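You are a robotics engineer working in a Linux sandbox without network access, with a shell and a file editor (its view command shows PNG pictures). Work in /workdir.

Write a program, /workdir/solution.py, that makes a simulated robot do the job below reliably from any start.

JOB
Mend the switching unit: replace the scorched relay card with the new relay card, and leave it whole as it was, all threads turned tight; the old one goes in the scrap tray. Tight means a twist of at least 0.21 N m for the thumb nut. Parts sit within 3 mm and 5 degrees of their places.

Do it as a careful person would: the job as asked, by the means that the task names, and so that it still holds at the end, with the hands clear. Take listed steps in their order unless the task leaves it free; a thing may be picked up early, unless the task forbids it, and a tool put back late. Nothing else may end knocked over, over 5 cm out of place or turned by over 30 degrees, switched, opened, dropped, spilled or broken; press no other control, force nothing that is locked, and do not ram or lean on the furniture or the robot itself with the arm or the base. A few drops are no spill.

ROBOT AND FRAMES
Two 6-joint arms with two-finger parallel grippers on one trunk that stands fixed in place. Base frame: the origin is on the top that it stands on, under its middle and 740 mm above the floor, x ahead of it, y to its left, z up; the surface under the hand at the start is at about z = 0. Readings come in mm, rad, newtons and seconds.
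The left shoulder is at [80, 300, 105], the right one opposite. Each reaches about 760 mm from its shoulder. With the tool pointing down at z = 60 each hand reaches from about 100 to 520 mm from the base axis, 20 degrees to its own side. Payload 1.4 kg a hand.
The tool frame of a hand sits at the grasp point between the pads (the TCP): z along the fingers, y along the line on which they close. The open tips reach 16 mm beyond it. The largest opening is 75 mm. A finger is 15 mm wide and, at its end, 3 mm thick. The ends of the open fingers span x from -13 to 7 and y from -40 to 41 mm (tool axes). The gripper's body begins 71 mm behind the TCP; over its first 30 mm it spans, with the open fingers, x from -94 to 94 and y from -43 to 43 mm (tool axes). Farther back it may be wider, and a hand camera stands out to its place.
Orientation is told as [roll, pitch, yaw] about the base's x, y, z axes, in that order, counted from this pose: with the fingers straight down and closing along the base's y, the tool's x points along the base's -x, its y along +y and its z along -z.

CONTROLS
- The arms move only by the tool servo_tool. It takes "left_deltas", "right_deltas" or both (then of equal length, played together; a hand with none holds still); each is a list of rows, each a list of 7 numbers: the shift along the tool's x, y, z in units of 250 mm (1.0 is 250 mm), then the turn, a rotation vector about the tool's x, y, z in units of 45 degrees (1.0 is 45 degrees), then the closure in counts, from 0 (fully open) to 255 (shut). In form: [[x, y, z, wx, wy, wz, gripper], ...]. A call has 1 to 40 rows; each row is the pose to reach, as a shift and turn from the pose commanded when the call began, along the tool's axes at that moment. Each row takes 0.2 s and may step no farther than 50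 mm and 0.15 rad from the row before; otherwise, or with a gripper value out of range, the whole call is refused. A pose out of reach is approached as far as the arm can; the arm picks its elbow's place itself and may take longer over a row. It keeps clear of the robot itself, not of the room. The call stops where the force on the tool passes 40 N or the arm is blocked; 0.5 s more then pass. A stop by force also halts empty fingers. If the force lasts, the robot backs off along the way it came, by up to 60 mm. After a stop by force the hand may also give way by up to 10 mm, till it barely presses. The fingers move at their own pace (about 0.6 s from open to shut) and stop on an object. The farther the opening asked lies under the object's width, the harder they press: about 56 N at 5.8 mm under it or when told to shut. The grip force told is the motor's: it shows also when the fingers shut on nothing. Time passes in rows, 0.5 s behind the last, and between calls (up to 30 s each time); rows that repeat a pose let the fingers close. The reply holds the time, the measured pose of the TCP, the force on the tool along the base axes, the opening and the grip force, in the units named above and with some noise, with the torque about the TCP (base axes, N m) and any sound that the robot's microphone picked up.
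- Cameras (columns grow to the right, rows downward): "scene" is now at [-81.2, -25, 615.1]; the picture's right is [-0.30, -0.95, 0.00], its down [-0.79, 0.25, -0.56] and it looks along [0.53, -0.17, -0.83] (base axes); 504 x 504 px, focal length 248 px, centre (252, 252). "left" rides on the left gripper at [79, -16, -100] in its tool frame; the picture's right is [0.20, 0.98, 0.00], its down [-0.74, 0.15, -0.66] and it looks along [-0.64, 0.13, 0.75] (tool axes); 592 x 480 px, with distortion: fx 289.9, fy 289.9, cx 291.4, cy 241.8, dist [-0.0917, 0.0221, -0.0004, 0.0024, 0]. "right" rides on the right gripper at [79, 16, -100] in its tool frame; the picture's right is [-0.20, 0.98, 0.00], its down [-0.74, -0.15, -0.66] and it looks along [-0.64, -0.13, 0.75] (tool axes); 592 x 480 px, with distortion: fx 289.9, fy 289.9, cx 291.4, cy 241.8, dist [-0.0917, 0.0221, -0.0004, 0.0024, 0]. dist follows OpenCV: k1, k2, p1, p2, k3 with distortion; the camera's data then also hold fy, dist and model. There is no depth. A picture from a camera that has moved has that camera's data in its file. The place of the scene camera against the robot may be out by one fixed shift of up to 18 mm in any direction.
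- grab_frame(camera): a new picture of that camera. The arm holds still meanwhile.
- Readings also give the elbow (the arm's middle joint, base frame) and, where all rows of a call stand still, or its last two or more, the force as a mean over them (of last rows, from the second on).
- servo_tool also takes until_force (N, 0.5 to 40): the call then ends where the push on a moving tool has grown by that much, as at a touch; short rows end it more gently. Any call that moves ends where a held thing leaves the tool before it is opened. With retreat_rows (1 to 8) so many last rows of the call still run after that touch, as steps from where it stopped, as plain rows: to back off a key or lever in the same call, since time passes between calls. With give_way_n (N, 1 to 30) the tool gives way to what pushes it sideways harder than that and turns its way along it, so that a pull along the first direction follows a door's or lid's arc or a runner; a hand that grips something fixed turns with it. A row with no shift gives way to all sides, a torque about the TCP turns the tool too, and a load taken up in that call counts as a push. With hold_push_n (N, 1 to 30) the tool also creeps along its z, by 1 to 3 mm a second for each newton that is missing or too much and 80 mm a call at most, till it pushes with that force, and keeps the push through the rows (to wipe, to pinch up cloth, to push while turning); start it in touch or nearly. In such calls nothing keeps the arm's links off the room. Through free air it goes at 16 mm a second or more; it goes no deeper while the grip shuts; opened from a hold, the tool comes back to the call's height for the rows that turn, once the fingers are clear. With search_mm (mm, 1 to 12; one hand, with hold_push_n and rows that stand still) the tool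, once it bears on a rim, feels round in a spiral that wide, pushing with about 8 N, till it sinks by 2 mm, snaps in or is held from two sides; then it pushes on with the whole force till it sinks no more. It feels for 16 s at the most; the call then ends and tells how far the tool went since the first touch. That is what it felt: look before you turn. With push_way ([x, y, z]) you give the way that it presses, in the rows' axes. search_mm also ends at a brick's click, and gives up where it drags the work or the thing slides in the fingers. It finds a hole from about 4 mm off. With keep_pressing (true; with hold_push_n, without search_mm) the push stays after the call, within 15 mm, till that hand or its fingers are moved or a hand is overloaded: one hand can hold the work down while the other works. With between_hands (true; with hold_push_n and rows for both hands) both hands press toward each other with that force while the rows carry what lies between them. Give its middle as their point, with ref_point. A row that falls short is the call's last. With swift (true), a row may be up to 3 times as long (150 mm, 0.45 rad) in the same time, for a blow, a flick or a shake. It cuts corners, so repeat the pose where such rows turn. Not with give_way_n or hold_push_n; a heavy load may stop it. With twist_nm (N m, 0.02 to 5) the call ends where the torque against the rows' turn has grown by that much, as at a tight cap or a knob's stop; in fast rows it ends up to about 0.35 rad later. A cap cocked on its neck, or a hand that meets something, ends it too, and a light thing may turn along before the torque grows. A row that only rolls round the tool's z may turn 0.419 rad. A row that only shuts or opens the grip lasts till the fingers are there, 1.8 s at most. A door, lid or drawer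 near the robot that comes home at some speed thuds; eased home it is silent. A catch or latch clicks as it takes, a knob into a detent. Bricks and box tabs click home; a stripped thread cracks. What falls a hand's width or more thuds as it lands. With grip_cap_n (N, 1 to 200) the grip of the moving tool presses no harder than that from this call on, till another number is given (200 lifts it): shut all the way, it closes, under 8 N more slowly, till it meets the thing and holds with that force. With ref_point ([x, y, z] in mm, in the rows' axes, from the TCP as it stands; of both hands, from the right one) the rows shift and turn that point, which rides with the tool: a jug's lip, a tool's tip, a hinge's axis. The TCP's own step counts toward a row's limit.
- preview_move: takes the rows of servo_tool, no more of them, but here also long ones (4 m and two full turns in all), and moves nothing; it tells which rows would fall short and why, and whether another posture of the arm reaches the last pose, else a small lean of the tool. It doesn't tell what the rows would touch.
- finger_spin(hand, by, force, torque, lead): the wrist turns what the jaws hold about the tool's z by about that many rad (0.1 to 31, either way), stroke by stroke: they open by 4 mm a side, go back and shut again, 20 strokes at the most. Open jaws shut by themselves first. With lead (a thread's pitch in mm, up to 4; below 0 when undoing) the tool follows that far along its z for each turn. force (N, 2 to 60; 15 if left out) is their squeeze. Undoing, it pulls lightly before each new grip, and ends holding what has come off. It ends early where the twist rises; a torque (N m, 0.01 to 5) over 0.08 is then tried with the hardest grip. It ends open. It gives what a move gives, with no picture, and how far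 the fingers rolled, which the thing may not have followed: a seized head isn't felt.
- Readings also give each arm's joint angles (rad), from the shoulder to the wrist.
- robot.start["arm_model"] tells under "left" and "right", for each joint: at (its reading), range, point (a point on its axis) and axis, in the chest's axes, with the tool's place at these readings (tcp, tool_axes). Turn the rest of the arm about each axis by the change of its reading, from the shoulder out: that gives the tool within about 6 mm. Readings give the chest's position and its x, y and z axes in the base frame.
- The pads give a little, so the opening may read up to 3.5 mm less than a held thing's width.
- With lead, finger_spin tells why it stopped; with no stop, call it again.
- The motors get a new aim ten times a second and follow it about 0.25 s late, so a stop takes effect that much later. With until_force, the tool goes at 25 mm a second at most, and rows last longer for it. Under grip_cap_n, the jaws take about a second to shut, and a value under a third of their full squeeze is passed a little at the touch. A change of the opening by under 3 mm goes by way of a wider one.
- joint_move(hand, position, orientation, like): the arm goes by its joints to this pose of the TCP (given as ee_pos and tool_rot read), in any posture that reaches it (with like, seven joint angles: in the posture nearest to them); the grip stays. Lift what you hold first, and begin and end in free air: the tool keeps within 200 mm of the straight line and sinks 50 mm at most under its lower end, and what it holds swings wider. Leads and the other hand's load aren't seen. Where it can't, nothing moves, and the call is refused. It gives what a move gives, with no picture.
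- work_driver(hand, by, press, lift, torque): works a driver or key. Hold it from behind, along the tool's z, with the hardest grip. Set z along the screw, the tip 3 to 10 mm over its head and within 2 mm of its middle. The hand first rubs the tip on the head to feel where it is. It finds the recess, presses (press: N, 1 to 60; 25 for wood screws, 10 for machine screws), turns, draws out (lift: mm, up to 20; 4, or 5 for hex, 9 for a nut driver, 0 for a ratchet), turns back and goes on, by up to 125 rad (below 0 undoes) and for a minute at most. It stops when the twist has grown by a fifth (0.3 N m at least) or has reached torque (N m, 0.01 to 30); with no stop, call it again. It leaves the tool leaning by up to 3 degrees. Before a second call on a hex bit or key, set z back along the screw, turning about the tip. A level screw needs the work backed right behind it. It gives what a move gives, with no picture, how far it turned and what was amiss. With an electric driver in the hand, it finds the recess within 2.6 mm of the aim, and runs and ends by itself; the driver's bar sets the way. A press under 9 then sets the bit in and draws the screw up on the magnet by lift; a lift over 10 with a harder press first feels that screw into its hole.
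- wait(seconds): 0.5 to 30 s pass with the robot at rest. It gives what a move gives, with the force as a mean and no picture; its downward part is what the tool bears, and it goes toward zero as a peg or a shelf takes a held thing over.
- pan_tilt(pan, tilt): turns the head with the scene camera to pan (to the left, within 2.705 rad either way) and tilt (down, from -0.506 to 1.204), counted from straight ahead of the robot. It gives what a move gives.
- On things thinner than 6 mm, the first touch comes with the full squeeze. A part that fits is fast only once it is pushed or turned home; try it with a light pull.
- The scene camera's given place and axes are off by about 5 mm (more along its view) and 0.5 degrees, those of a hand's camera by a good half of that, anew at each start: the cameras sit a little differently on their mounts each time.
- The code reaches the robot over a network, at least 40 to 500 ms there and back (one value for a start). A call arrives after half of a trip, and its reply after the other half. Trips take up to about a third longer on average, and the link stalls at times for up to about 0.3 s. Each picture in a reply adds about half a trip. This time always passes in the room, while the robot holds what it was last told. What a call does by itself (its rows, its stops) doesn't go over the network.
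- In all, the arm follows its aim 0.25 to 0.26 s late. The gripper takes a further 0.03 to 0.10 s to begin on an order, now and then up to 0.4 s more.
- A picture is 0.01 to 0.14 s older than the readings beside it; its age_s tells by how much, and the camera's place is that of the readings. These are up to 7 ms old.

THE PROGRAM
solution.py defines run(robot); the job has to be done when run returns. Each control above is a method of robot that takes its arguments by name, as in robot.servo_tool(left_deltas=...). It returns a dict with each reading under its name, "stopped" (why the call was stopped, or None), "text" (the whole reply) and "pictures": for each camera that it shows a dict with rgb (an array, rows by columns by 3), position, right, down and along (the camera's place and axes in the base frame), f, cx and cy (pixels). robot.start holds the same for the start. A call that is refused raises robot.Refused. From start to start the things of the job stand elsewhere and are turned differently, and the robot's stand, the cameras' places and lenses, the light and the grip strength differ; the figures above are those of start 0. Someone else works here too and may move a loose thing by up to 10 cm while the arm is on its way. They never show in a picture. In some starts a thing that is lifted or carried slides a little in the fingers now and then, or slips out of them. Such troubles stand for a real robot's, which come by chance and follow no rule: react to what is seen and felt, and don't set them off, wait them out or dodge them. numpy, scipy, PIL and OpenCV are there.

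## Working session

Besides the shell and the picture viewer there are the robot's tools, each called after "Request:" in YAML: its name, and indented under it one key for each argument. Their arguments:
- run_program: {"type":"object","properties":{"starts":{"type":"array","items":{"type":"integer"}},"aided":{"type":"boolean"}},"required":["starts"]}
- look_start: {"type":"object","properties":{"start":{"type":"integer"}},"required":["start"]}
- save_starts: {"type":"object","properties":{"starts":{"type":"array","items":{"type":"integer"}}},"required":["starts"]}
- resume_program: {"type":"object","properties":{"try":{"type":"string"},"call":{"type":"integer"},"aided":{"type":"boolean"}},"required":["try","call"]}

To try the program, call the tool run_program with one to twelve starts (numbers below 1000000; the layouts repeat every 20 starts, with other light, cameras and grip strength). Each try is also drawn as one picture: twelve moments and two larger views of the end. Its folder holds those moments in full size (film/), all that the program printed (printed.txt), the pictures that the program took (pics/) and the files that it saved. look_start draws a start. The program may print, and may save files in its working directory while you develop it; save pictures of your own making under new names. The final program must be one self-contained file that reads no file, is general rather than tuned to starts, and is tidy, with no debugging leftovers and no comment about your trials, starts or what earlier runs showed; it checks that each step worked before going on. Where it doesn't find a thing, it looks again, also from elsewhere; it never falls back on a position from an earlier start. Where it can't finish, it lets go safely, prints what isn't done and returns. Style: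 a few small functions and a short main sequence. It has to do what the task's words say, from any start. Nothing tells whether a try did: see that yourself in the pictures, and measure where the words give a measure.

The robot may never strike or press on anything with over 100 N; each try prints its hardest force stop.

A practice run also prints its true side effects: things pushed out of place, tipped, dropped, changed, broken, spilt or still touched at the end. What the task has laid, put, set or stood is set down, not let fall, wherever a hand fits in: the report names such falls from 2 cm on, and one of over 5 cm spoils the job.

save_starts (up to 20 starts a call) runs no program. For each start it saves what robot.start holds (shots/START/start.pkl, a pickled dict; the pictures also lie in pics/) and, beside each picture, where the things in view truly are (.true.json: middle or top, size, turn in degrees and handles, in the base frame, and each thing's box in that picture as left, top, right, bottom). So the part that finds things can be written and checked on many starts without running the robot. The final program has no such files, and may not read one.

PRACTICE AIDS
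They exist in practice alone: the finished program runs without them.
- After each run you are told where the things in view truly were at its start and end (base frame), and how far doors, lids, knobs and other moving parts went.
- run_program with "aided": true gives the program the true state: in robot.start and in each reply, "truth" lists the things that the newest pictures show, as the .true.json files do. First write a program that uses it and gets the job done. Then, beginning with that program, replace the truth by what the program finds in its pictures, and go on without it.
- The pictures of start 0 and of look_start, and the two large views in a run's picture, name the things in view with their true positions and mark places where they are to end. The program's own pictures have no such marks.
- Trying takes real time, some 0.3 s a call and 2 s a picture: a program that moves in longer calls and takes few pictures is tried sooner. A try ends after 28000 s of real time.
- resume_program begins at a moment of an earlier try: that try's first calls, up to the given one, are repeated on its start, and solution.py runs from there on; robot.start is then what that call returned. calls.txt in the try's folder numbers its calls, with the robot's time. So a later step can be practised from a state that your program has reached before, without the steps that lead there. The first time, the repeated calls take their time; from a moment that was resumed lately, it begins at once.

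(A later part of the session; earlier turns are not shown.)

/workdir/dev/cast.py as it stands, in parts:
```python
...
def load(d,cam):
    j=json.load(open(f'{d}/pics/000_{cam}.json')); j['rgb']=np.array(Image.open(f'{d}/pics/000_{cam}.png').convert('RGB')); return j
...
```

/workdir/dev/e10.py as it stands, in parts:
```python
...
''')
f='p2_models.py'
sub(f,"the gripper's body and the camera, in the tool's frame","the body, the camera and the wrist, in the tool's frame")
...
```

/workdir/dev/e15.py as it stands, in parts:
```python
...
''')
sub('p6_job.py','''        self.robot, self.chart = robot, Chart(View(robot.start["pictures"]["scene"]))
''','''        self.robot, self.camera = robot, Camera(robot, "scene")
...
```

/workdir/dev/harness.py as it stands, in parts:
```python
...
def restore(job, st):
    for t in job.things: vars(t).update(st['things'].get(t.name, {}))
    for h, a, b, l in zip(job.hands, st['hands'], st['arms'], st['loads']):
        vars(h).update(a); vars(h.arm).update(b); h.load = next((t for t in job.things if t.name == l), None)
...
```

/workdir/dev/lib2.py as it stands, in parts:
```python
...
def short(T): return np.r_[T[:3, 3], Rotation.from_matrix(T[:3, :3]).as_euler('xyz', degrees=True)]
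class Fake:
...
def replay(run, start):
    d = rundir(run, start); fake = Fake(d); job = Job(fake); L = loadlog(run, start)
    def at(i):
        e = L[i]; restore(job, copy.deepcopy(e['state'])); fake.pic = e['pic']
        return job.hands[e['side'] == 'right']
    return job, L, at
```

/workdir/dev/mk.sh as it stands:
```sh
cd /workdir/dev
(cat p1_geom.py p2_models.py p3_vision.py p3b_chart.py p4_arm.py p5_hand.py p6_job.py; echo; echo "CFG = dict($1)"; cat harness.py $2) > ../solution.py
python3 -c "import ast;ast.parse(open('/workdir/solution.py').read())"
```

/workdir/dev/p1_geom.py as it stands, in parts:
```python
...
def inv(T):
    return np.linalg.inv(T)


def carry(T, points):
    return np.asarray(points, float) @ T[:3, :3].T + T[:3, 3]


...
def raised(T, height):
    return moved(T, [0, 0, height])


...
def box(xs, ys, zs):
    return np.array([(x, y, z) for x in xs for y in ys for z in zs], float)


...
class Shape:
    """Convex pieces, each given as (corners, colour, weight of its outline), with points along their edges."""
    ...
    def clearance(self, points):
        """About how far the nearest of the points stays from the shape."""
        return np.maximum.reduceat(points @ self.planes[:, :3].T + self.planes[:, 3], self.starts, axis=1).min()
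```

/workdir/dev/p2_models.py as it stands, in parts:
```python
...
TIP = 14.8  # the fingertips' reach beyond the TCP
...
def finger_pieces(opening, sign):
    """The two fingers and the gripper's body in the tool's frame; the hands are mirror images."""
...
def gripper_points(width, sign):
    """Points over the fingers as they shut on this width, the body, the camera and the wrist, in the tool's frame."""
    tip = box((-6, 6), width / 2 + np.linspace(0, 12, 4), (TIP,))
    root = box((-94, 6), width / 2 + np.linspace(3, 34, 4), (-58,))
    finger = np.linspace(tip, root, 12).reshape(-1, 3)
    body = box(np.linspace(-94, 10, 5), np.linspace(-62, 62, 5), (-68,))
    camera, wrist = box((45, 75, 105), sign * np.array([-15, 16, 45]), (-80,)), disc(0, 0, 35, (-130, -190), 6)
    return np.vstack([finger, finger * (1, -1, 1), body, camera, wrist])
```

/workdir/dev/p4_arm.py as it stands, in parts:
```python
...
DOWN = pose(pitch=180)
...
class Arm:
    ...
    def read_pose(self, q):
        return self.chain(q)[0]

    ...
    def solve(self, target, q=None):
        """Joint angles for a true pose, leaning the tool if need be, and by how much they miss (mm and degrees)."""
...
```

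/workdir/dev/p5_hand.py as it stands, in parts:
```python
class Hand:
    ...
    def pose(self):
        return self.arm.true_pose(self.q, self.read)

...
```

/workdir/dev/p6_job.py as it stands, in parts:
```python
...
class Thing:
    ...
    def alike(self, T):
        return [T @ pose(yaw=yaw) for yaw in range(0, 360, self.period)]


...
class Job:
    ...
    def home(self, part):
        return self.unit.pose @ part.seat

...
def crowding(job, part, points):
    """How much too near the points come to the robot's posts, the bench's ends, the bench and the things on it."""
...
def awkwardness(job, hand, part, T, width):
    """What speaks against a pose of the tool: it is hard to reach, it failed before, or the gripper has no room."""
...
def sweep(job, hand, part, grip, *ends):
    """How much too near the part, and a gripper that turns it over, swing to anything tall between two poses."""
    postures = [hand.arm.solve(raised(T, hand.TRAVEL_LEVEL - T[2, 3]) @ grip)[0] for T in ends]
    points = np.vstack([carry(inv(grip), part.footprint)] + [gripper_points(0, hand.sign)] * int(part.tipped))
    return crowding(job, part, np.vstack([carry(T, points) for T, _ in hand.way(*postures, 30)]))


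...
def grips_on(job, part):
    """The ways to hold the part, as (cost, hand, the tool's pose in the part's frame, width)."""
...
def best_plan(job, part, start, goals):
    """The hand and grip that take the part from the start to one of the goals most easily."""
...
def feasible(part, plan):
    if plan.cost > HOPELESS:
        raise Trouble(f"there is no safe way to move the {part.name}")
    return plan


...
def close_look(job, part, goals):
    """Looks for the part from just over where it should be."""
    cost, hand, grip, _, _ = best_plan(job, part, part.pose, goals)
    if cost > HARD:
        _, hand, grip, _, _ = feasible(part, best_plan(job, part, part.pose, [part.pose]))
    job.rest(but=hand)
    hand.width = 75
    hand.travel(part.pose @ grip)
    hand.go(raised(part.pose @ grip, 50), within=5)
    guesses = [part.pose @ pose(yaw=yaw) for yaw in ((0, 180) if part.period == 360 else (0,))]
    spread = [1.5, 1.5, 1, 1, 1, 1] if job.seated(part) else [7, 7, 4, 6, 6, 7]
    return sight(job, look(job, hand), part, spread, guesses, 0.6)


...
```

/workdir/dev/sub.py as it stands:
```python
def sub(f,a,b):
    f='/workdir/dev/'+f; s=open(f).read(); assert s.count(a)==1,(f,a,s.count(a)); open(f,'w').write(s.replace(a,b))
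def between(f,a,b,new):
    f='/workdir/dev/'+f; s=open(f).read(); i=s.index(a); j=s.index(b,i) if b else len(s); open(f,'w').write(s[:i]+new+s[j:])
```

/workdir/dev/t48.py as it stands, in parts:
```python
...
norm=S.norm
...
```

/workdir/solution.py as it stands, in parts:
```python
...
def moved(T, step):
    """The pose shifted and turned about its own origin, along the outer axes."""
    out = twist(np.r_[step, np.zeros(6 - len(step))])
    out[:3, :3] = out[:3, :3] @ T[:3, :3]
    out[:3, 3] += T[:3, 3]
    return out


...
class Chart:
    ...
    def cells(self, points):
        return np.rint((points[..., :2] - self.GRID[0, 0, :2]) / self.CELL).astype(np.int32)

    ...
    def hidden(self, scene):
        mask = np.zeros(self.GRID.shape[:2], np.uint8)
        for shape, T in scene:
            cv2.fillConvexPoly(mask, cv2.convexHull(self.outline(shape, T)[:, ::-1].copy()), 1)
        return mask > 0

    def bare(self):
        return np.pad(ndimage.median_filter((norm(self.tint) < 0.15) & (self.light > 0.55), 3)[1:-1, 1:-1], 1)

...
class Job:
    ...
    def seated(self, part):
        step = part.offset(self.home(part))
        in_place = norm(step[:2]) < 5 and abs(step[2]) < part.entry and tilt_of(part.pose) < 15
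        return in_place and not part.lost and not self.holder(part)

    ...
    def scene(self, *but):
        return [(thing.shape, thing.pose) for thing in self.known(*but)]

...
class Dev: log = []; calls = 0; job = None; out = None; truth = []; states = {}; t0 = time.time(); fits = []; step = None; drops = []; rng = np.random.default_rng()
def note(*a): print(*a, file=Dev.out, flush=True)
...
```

```bash
cd /workdir/dev; cat ev2.py; d=../runs/062_start1015; grep -n "====\|!!!!\|left link plug" $d/dev.txt | cut -c1-200 | head -50; echo; d=../runs/062_start1014; grep -n -B12 "TROUBLE" $d/dev.txt | cut -c1-260
```

```text
import sys,re
L=open('/workdir/runs/%s_start%s/dev.txt'%tuple(sys.argv[1:3])).read().split(sys.argv[3],1)[1].splitlines()[1:]
print('##',sys.argv[2]); out=[]
for i,l in enumerate(L):
    nxt=L[i+1] if i+1<len(L) else ''
    keep='plan' in l or 'TROUBLE' in l or 'jaws<take' in l or 'stopped' in l or 'GOMISS' in l or 'fell short' in l or ('card q' in l and ('identify True' in L[i-1] or 'TROUBLE' in nxt)) or 'back_off' in nxt or (l.startswith('==== step 11') and '==== step 11' not in ''.join(out))
    if keep:
        l=re.sub(r' d \[.*?\]|move<pass_through<| Mz \S+|new relay card|!!!! ','',l); l=re.sub(r'(?<![q\d])-?\d+\.\d*',lambda m:'%d'%round(float(m[0])),l); out.append(re.sub(r' +',' ',l).replace('[ ','[')[:105])
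print(*out[:int(sys.argv[4])],sep='\n')
1:==== step 0 find_things  call 0 real 2 cpu 1
15:==== step 1 get_bearings  call 6 real 65 cpu 12
36:==== step 2 get_bearings  call 21 real 79 cpu 13
50:==== step 3 choose_spot guard call 31 real 89 cpu 13
51:==== step 4 lay_aside left thumb nut call 31 real 89 cpu 14
128:==== step 5 lay_aside right thumb nut call 97 real 155 cpu 16
205:==== step 6 lay_aside guard call 163 real 219 cpu 17
240:==== step 7 lay_aside left link plug call 185 real 240 cpu 19
248:     left link plug q0.97 n124 [ 0.1 51.7 37.1 -0.1  0.  -0.1] d [ 0.1 -0.3  0.1 -0.1  0.  -0.1] err [ 0.1 -0.3  0.1] true yaw 0.0 tilt 0
249:     plan left link plug 6.0 left [ -0.    0.   27.8   0.    0.  -90. ] [264.  312.    0.    0.    0.    0.1]
253:     left link plug q0.94 n116 [ 0.1 51.7 37.1 -0.2  0.  -0.1] d [ 0.1 -0.  -0.  -0.1 -0.  -0. ] err [ 0.1 -0.3  0.1] true yaw 0.0 tilt 0
258:     left link plug q0.85 n110 [ 0.4 52.4 36.1 -0.7  0.2  0.1] d [ 0.1  0.7 -1.  -0.5 -0.  -0.1] err [ 0.4  0.5 -0.9] true yaw 0.0 tilt 0
264:     left link plug q0.87 n115 [-97.9 255.8  39.5   0.4  -0.3  -0. ] d [-0.   0.7  0.4  0.6 -0.1 -0. ] err [ 0.  -0.3 -0.4] true yaw 0.0 tilt 0
272:     left link plug q0.92 n137 [-96.9 255.7  -0.5   0.2  -0.3  -0. ] d [-0.5  0.  -0.5  0.2 -0.3 -0.1] err [-1.   0.6 -0.4] true yaw 0.0 tilt 0
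273:==== step 8 lay_aside right link plug call 205 real 260 cpu 22
308:==== step 9 scrap scorched relay card call 227 real 282 cpu 24
364:==== step 10 put_in new relay card call 254 real 326 cpu 32
421:==== step 11 put_in left link plug call 289 real 367 cpu 37
426:     left link plug q0.09 n13 [-103.5  252.     0.4    0.4   -2.2    1.6] d [-6.6 -3.7  0.9  0.3 -1.9  1.6] err [31.  16.9  0.4] true yaw 1.0 tilt 0
427:     left link plug q0.31 n46 [-115.7  265.7    1.4   -6.1   -6.3    3.4] d [-18.8  10.    1.9  -6.   -6.2   3. ] err [17.8 32.   1.3] true yaw 1.0 tilt 0
428:!!!! SEARCH left link plug
437:     left link plug q0.72 n96 [-152.1  225.5    0.4    0.2   -0.6 -178.7] d [-0.  0.  0. -0.  0. -0.] err [ 0.  -0.4  0.4] true yaw 1.0 tilt 0
438:     plan left link plug 103.2 left [  0.   -3.6  28.8   0.   14.  -90. ] [360.5 110.3  37.    0.   -0.    0.1]
442:!!!! TROUBLE there is no safe way to move the left link plug
443:==== step 11 put_in left link plug call 299 real 517 cpu 107
444:!!!! TROUBLE there is no safe way to move the left link plug
445:==== step 11 put_in left link plug call 299 real 518 cpu 108
446:!!!! TROUBLE there is no safe way to move the left link plug
447:==== step 11 put_in left link plug call 299 real 519 cpu 110
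448:!!!! TROUBLE there is no safe way to move the left link plug
449:==== step 11 put_in left link plug call 299 real 521 cpu 111
450:!!!! TROUBLE there is no safe way to move the left link plug
451:==== step 11 put_in left link plug call 299 real 522 cpu 112
452:!!!! TROUBLE there is no safe way to move the left link plug
453:==== step 11 put_in left link plug call 299 real 524 cpu 113
454:!!!! TROUBLE there is no safe way to move the left link plug
455:==== step 11 put_in left link plug call 299 real 525 cpu 115
456:!!!! TROUBLE there is no safe way to move the left link plug

592-392 PIC 85 left grab<look<close_look<pick
593-     unit q0.93 n203 innov [ 0.1  0.1  0.  -0.1 -0.  -0. ]
594-     left thumb nut q0.99 n97 [-34.9 174.8  -0.1  -0.4  -1.6  60.1] d [ 0.2 -0.1 -0.1  1.3 -1.2  0. ] err [-0.1 -0.4 -1. ] true yaw 125.0 tilt 0
595-     plan left thumb nut 3.4 left [  0.  -0.  19.   0.   0. 180.] [284.7 175.8  72.   -0.   -0.   60.5]
596-393 t613 L move<pass_through<go 3 [ 248.7  252.5   37.4   -0.1    1.6 -119.3] F [0.1, 1.4, 4.9] Mz -0.09 op 47.0  
597-394 PIC 86 left grab<look<reach_round<take_hold
598-     unit q0.97 n168 innov [ 0.2  0.1  0.1 -0.1  0.   0.1]
599-     left thumb nut q1.00 n98 [-34.9 174.9  -0.1  -0.4  -1.7  60.1] d [ 0.1  0.1 -0.   0.1 -0.1  0. ] err [-0.  -0.3 -1. ] true yaw 125.0 tilt 0
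600-395 t615 L move<pass_through<go 3 [ 249.7  251.7   34.5    1.3    1.5 -119.4] F [-4.1, 3.6, 18.6] Mz -0.35 op 46.5  
601-396 t616 L move<pass_through<go 2 [ 248.5  253.1   31.3    0.8    2.  -119.5] F [-9.6, 6.2, 32.1] Mz -0.63 op 45.8  
602-397 t617 L move<pass_through<go 2 [ 242.6  257.4   35.1   -0.6    2.6 -119.6] F [2.0, 0.4, 1.7] Mz -0.11 op 45.8  stopped in row 2 (left hand): the force on the tool passed its limit at 42 N (the readings are from after the stop); the commanded pose is now
603-398 t618 L back_off<pass_through<go 2 [ 251.7  249.8   56.1    1.6    1.8 -119.5] F [1.7, -0.7, -2.4] Mz -0.01 op 45.8  
604:!!!! TROUBLE the left hand was held up on its way
```

View /workdir/runs/062_start1015/film.png

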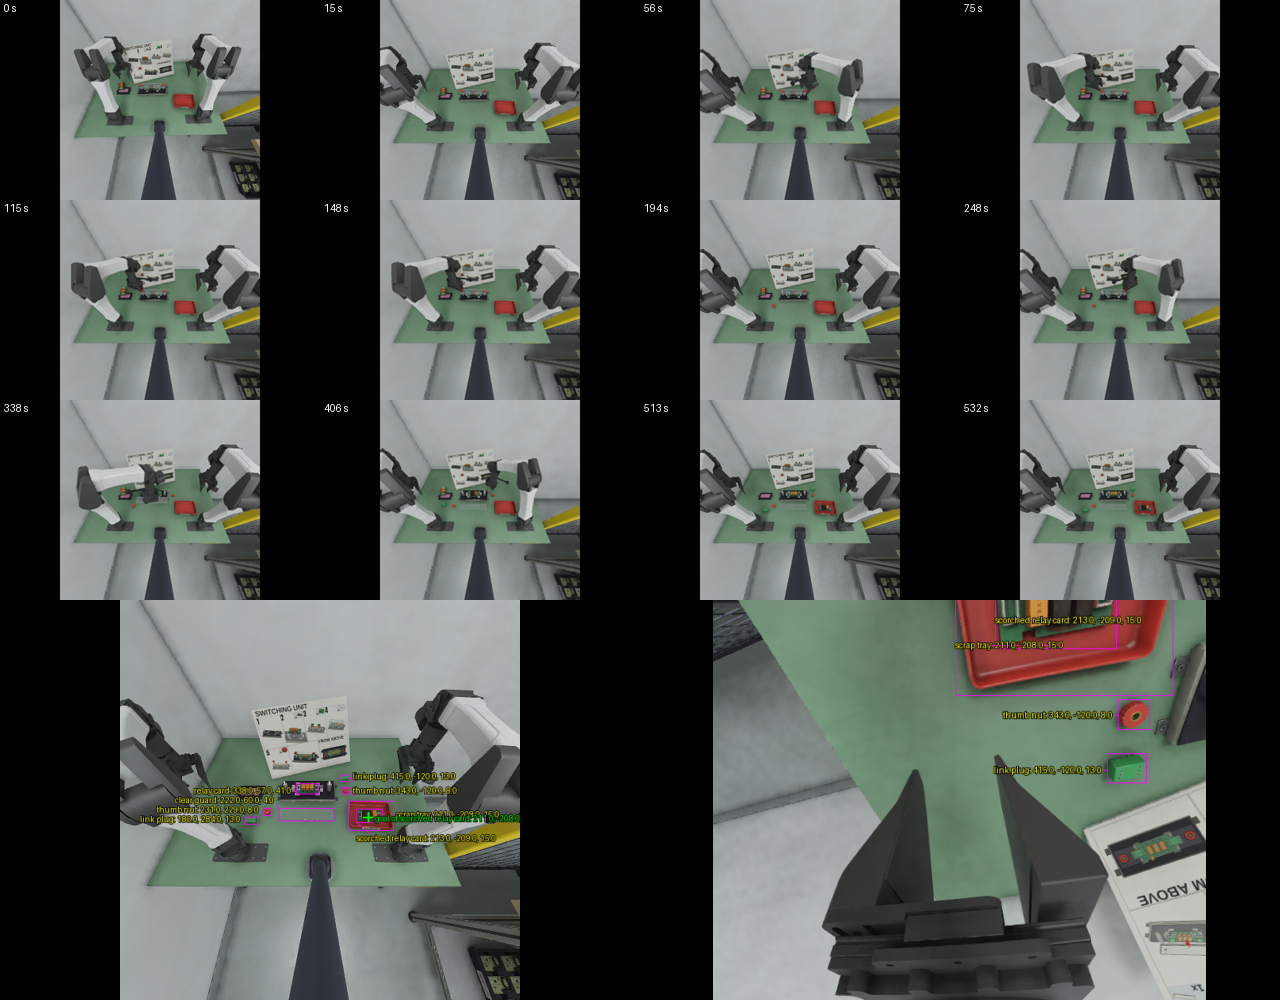

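```bash
cd /workdir/dev; cat > t50.py <<'P'
from lib2 import *
job,L,at=replay(62,1015); at(len(L)-1)
part=job.plugs[0]; print(short(part.pose),[h.arm.errors[:3] for h in job.hands], job.hands[0].arm.foot, job.hands[0].arm.low,job.hands[0].arm.high)
def parts(job,hand,part,T,width):
    points = carry(T, gripper_points(width, hand.sign)); q, miss = hand.arm.solve(T)
    aloft = raised(T, max(0, hand.TRAVEL_LEVEL + 25 - T[2, 3])); reach = norm(hand.arm.read_pose(q)[:2, 3] - hand.arm.foot)
    return dict(miss=round(miss,1),aloft=round(hand.arm.solve(aloft,q)[1],1),q=q,reach=round(reach),crowd=round(crowding(job,part,points)))
R=[]
for cost,hand,grip,width in grips_on(job,part):
    T=part.pose@grip; R.append((round(awkwardness(job,hand,part,T,width)),hand.side,short(T@DOWN)[3:].round(),parts(job,hand,part,T,width),round(sweep(job,hand,part,grip,part.pose,part.pose))))
for r in sorted(R,key=first)[:8]: print(*r)
print([r for r in sorted(R,key=first) if r[1]=='right'][0])
print(best_plan(job,part,part.pose,[part.pose]).cost,best_plan(job,part,part.pose,[job.home(part)]).cost)
job,L,at=replay(62,1014)
cv2.imwrite('/tmp/o.png',np.hstack([L[i]['pic']['rgb'][...,::-1] for i in (85,86)]))
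P
python3 t50.py; sed -n 604,622p ../runs/062_start1014/dev.txt | cut -c1-170
```

```text
[207.98 283.47   0.37  -0.18   0.56   1.45] [array([39.03, -6.9 , -1.54]), array([32.89,  2.37, -2.29])] [ 59.9 300.1] [-2.54 -1.5   0.07 -1.5   0.07 -2.02] [2.98 2.02 3.01 1.5  3.07 2.02]
97 left [ -1.  14. -89.] {'miss': 0.0, 'aloft': 0.0, 'q': array([ 0.7 , -0.35,  2.55,  1.05,  1.7 , -0.88]), 'reach': 123, 'crowd': 85} 0
107 left [ -1. -14. -88.] {'miss': 0.0, 'aloft': 0.0, 'q': array([ 0.07, -0.64,  2.6 ,  1.11,  1.28, -1.52]), 'reach': 129, 'crowd': 96} 0
109 left [ -1.  -0. -89.] {'miss': 0.0, 'aloft': 0.0, 'q': array([ 0.44, -0.56,  2.59,  1.05,  1.52, -1.15]), 'reach': 126, 'crowd': 98} 0
109 left [ 1. 14. 92.] {'miss': 0.0, 'aloft': 0.0, 'q': array([-0.61, -0.43,  2.6 ,  1.05,  1.33,  0.93]), 'reach': 125, 'crowd': 98} 0
110 left [ 1.  0. 91.] {'miss': 0.0, 'aloft': 0.0, 'q': array([-0.3 , -0.6 ,  2.61,  1.07,  1.53,  1.25]), 'reach': 127, 'crowd': 99} 0
121 left [ -1.  26. -89.] {'miss': 0.0, 'aloft': 4.3, 'q': array([ 0.84, -0.13,  2.5 ,  1.06,  1.8 , -0.7 ]), 'reach': 121, 'crowd': 66} 0
143 left [-0. 15.  1.] {'miss': 0.0, 'aloft': 0.0, 'q': array([ 0.04, -0.11,  2.37,  1.07,  1.5 ,  0.01]), 'reach': 131, 'crowd': 132} 0
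146 left [  1. -14.  91.] {'miss': 0.0, 'aloft': 3.6, 'q': array([ 0.1 , -0.62,  2.59,  1.14,  1.77,  1.65]), 'reach': 127, 'crowd': 98} 0
(346, 'right', array([  1., -26.,  91.]), {'miss': 3.3, 'aloft': 15.6, 'q': array([ 1.34,  1.25,  0.24,  1.11,  1.41, -0.22]), 'reach': 597, 'crowd': 97}, 5)
198.98311554747937 105.18867602207423
!!!! TROUBLE the left hand was held up on its way
==== step 14 screw_on left thumb nut call 398 real 467 cpu 49
399 t625 L move<pass_through<travel 29 [252.4 251.5 120.4  -0.2  -2.   30. ] F [-0.3, 0.5, 0.1] Mz -0.08 op 74.8  
400 t626 L move<pass_through<go 4 [245.6 251.7  70.2   0.6  -1.3  31.1] F [1.2, 0.6, 1.2] Mz -0.04 op 74.8  
401 PIC 87 left grab<look<close_look<pick
     unit q0.90 n236 innov [ 0.1  0.8 -0.1  0.   0.1  0.1]
     left thumb nut q1.00 n98 [-34.8 175.1   0.1   0.4  -0.3  60.1] d [ 0.1  0.2  0.2 -0.8  1.3  0. ] err [ 0.2  0.  -0.8] true yaw 125.0 tilt 0
     plan left thumb nut 3.6 left [ -0.   0.  19.   0.   0. -30.] [284.7 175.8  72.   -0.   -0.   60.5]
402 t629 L move<pass_through<go 3 [249.  252.1  36.1   0.8  -0.5  30.6] F [0.5, -0.2, 1.4] Mz 0.01 op 46.9  
403 PIC 88 left grab<look<reach_round<take_hold
     unit q0.89 n186 innov [ 0.1 -0.1 -0.3  0.  -0.   0. ]
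     left thumb nut q1.00 n98 [-35.  175.    0.1   0.5  -0.2  60.1] d [-0.2 -0.  -0.  -0.1  0.2  0. ] err [ 0.1  0.  -0.8] true yaw 125.0 tilt 0
404 t630 L move<pass_through<go 3 [250.7 253.1  20.1   0.4  -0.1  30.6] F [-0.5, -0.4, 1.5] Mz 0.06 op 46.9  
405 t631 L move<pass_through<go 1 [249.5 252.6  18.9   0.4   0.3  30.6] F [0.1, 0.2, 3.2] Mz 0.05 op 46.9  
406 t633 L jaws<take_hold<pick 1 [249.1 252.4  18.5   0.3   0.4  30.4] F [-0.6, -0.7, 0.3] Mz 0.05 op 28.8  
407 PIC 89 left grab<look<take_hold<pick
     left thumb nut q0.92 n90 [-34.4 175.3  -0.    0.7   0.7  59.9] d [ 0.5  0.3 -0.1 -0.4  0.8  0. ] err [ 0.7  0.3 -0.9] true yaw 125.0 tilt 0
     unit q0.94 n150 innov [-0.1 -0.8 -0.3  0.  -0.1  0. ]
408 t635 L move<pass_through<go 6 [249.5 252.4  40.7   0.3   0.4  30.5] F [-1.0, 0.1, -1.7] Mz 0.01 op 28.8  
```

View /tmp/o.png

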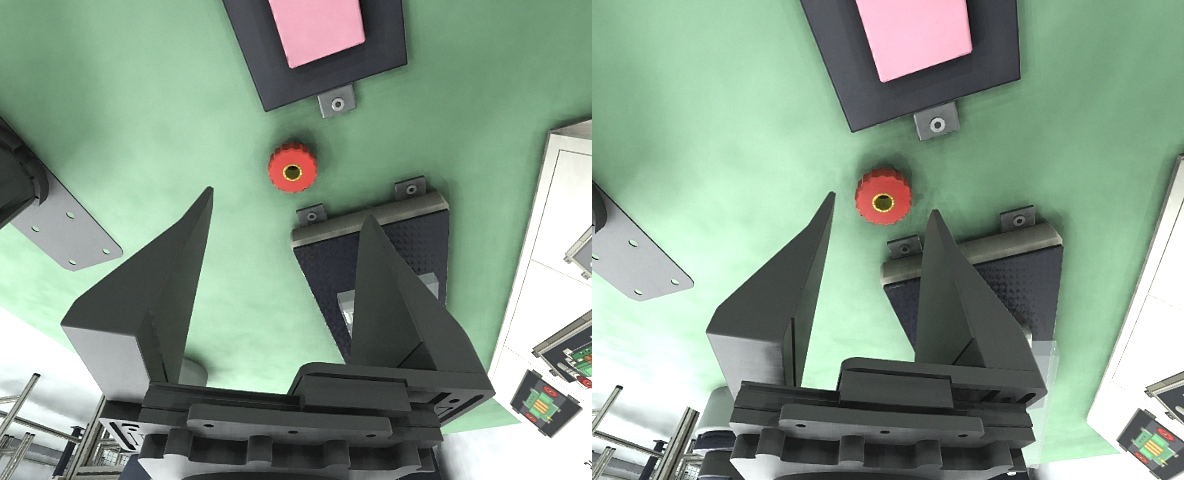

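```bash
cd /workdir/dev; cat mkany.py; cat > t51.py <<'P'
from lib2 import *
job,L,at=replay(62,1014); hand=at(86); part=job.nuts[0]
def gp(width,sign,n):
    tip = box(np.linspace(-6, 6, n), width / 2 + np.linspace(0, 12, 4), (TIP,))
    root = box(np.linspace(-94, 6, n), width / 2 + np.linspace(3, 34, 4), (-58,))
    finger = np.linspace(tip, root, 12).reshape(-1, 3)
    return np.vstack([finger, finger * (1, -1, 1)])
for z in (37,34.5,31,25,19):
    T=pose(249.5,252.4,z,-119.5,1.5,1)@DOWN
    F=Shape(finger_pieces(46.5,1)[:-1]); G=carry(inv(T)@job.guard.pose,box(np.linspace(-28,28,29),np.linspace(-116,116,117),(0,8)))
    c=np.maximum.reduceat(G @ F.planes[:, :3].T + F.planes[:, 3], F.starts, axis=1).min(1)
    print(z,'sparse %.1f'%job.guard.shape.clearance(carry(inv(job.guard.pose)@T,gripper_points(28.5,1))),*['%d: %.1f'%(n,job.guard.shape.clearance(carry(inv(job.guard.pose)@T,gp(28.5,1,n)))) for n in (4,6,9)],'exact %.1f'%c.min(),G[c.argmin()])
print(carry(inv(T)@job.guard.pose,job.guard.shape.corners))
t=time.time()
for _ in range(50): crowding(job,part,carry(T,gripper_points(28.5,1)))
print((time.time()-t)/50); t=time.time()
for _ in range(50): awkwardness(job,hand,part,T,28.5)
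print((time.time()-t)/50)
job,L,at=replay(46,231); at(len(L)-1); part=job.new_card
print(short(part.pose),part.lost,best_plan(job,part,part.pose,[part.pose]).cost,best_plan(job,part,part.pose,[job.home(part)]).cost)
P
python3 t51.py
```

```text
# mkany.py run step stop start:pic ...
import sys,subprocess,re
run,step,stop=map(int,sys.argv[1:4]); cfg=[]
for a in sys.argv[4:]:
    s,p=map(int,a.split(':')); d='/workdir/runs/%03d_start%d/'%(run,s)
    n=int(re.search(r'(\d+) PIC %d '%p,open(d+'dev.txt').read())[1]); t=float(open(d+'calls.txt').read().splitlines()[n-1].split()[1])
    cfg.append(dict(t=t,resume=(run,s,step),pic=p,stop=stop)); print(s,'call',n,'t',t)
subprocess.run(['sh','mk.sh','any=%r'%cfg])
37 sparse 2.0 4: 2.0 6: -2.9 9: -1.0 exact -2.9 [-46.31  35.88 -34.72]
34.5 sparse 3.9 4: 1.1 6: -2.3 9: -1.0 exact -4.6 [-46.24  35.92 -37.22]
31 sparse 3.9 4: -1.8 6: -1.2 9: -2.6 exact -6.5 [-46.15  35.98 -40.72]
25 sparse 6.3 4: -1.9 6: -1.7 9: -1.8 exact -5.6 [-46.26  35.9  -38.72]
19 sparse 7.2 4: -1.4 6: -1.2 9: -1.3 exact -4.7 [-45.11  37.74 -44.64]
[[-247.13  151.75  -48.84]
 [-246.86  151.93  -56.83]
 [ -46.11   36.01  -44.72]
 [ -45.84   36.19  -52.71]
 [-219.24  200.26  -46.77]
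 [-218.97  200.45  -54.77]
 [ -18.22   84.53  -42.65]
 [ -17.94   84.71  -50.65]]
0.0013798904418945313
0.008727960586547852
[  71.48  138.59   21.81 -179.97   -1.78  176.04] True 176.26677687059646 inf
```

```bash
cd /workdir/dev; cat > e16.py <<'P'
from sub import *
sub('p2_models.py','''    tip = box((-6, 6), width / 2 + np.linspace(0, 12, 4), (TIP,))
    root = box((-94, 6), width / 2 + np.linspace(3, 34, 4), (-58,))
''','''    tip = box(np.linspace(-6, 6, 6), width / 2 + np.linspace(0, 12, 4), (TIP,))
    root = box(np.linspace(-94, 6, 6), width / 2 + np.linspace(3, 34, 4), (-58,))
''')
sub('p6_job.py','''        _, hand, grip, _, _ = feasible(part, best_plan(job, part, part.pose, [part.pose]))
''','''        there_and_back = best_plan(job, part, part.pose, [part.pose])
        _, hand, grip, _, _ = feasible(part, there_and_back._replace(cost=there_and_back.cost / 2))
''')
P
python3 e16.py; sed -i 's/there_and_back/up_and_down/g' p6_job.py; cat > t52.py <<'P'
from lib2 import *
import lib2
from multiprocessing import Pool
import final_v4
new=lib2.gripper_points; old=final_v4.gripper_points
def one(d):
    job=Job(Fake(d)); S=pickle.load(open(d+'/states.pkl','rb')); out=[];n=0
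    parts={6:job.guard,7:job.plugs[0],8:job.plugs[1],9:job.old_card,10:job.new_card,11:job.plugs[0],12:job.plugs[1],13:job.guard,14:job.nuts[0],15:job.nuts[1]}
    for i,part in parts.items():
        if i+1 not in S: continue
        restore(job,copy.deepcopy(S[i])); g=S[i+1]['things'][part.name]['pose'] if i<10 else job.home(part)
        r=[]
        for f in (old,new):
            lib2.gripper_points=f; t=time.time(); p=best_plan(job,part,part.pose,part.alike(g)); r+=[round(p.cost,1),round(time.time()-t,1)]
        n+=1
        if abs(r[0]-r[2])>1: out.append((d[-9:],i,r))
    return n,out
R=Pool(2).map(one,sorted(glob.glob('/workdir/runs/062_*')+glob.glob('/workdir/runs/046_*')))
print(sum(n for n,_ in R)); [print(*o) for _,oo in R for o in oo]
P
time python3 t52.py; grep PIC ../runs/062_start1015/dev.txt | tail -5
```

```text
229
_start216 7 [2.7, 0.0, 5.2, 0.1]
_start216 11 [0.3, 0.0, 2.8, 0.1]
_start235 7 [0.9, 0.0, 4.0, 0.1]
_start235 11 [1.0, 0.0, 4.4, 0.2]
289 PIC 56 left grab<look<put_in
292 PIC 57 left grab<look<close_look<pick
294 PIC 58 scene grab<survey<charts<search
297 PIC 59 left grab<look<look_at<search
299 PIC 60 scene grab<survey<lay_aside<pick
real	1m36.252s
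user	2m47.335s
sys	0m0.560s
```

```bash
cd /workdir/dev; python3 mkany.py 62 11 13 1015:60
```

```text
1015 call 299 t 531.7
```

Request:
resume_program:
  try: "062_start1015"
  call: 299
  aided: true

```text
start 1015: the program ran to its end; ended at 681 s after 80 calls; force stops 0; side effects: none; picture: runs/063_start1015/film.png
truly, at the start (base frame, mm): relay card middle [392.0, 357.0, 18.0], turned -166.0 degrees; clear guard middle [338.0, 58.0, 68.0], turned -90.0 degrees; link plug middle [338.0, 110.0, 50.0], turned -90.0 degrees; thumb nut middle [338.0, 156.0, 79.0], turned -90.0 degrees; link plug middle [338.0, 6.0, 50.0], turned -90.0 degrees; thumb nut middle [338.0, -40.0, 79.0], turned -90.0 degrees; scorched relay card middle [338.0, 58.0, 41.0], turned -90.0 degrees; scrap tray top [211.0, -208.0, 4.0], turned -93.0 degrees; scrap tray middle [211.0, -208.0, 15.0], turned -93.0 degrees; leaflet middle [571.0, 67.0, 133.0], turned -73.0 degrees
truly, at the end (base frame, mm): relay card middle [338.0, 57.0, 41.0], turned -90.0 degrees; clear guard middle [222.0, 60.0, 4.0], turned -90.0 degrees; link plug middle [338.0, 110.0, 50.0], turned -90.0 degrees; thumb nut middle [231.0, 229.0, 8.0], turned 36.0 degrees; link plug middle [338.0, 6.0, 50.0], turned -90.0 degrees; thumb nut middle [343.0, -120.0, 8.0], turned -53.0 degrees; scorched relay card middle [213.0, -209.0, 15.0], turned -94.0 degrees; scrap tray top [211.0, -208.0, 4.0], turned -93.0 degrees; scrap tray middle [211.0, -208.0, 15.0], turned -93.0 degrees
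The switching unit is mended.
calls 379 pics 24 real 386 cpu 85 last step 13
```

```bash
cd /workdir/dev; sh mkfinal.sh; cp ../solution.py final_v5.py; cat > x_moved.py <<'P'
_choose_spot = choose_spot
Dev.planned = {}
def choose_spot(job, part, goals=None):
    _choose_spot(job, part, goals)
    if goals is None and 4 <= Dev.step <= 8 and part.name not in Dev.planned and job.seated(part):
        chart = job.chart; taken = job.scene(part) + [(o.shape, o.spot) for o in job.fitted if o.spot is not None and o is not part]
        room = ndimage.distance_transform_edt(chart.bare() & ~chart.hidden(taken)) * chart.CELL; found = []
        for _ in range(300):
            a, d = Dev.rng.uniform(0, 6.28), Dev.rng.uniform(50, 100)
            T = moved(part.spot, [d * np.cos(a), d * np.sin(a)]); c = chart.cells(carry(T, part.footprint)).clip(0, (209, 439))
            if len(found) < 3 and room[c[:, 0], c[:, 1]].min() > 8 and (k := best_plan(job, part, part.pose, part.alike(T)).cost) < 130: found.append((k, T))
        if found:
            k, T = max(found, key=first); Dev.planned[part.name] = part.spot; part.spot = T; note('!!!! DISPLACED', part.name, round(k), short(T))
def extra(job, steps):
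    def after(f):
        def g(job, part):
            f(job, part); part.spot = Dev.planned.get(part.name, part.spot)
        g.__name__ = f.__name__; return g
    def before(f):
        def g(job, part):
            if part.name in Dev.planned: part.pose = Dev.planned.pop(part.name)
            f(job, part)
        g.__name__ = f.__name__; return g
    return [(s[0], after(s[1]) if 4 <= i <= 8 else before(s[1]) if i >= 11 else s[1], *s[2:]) for i, s in enumerate(steps)]
P
sh mk.sh "" x_moved.py
```

```text
once: ['run']
1537 lines; longest 120 ; over 120: 0 ; longest fn [(19, 'screw_on'), (20, '__init__'), (20, 'solve'), (22, '__init__')]
```

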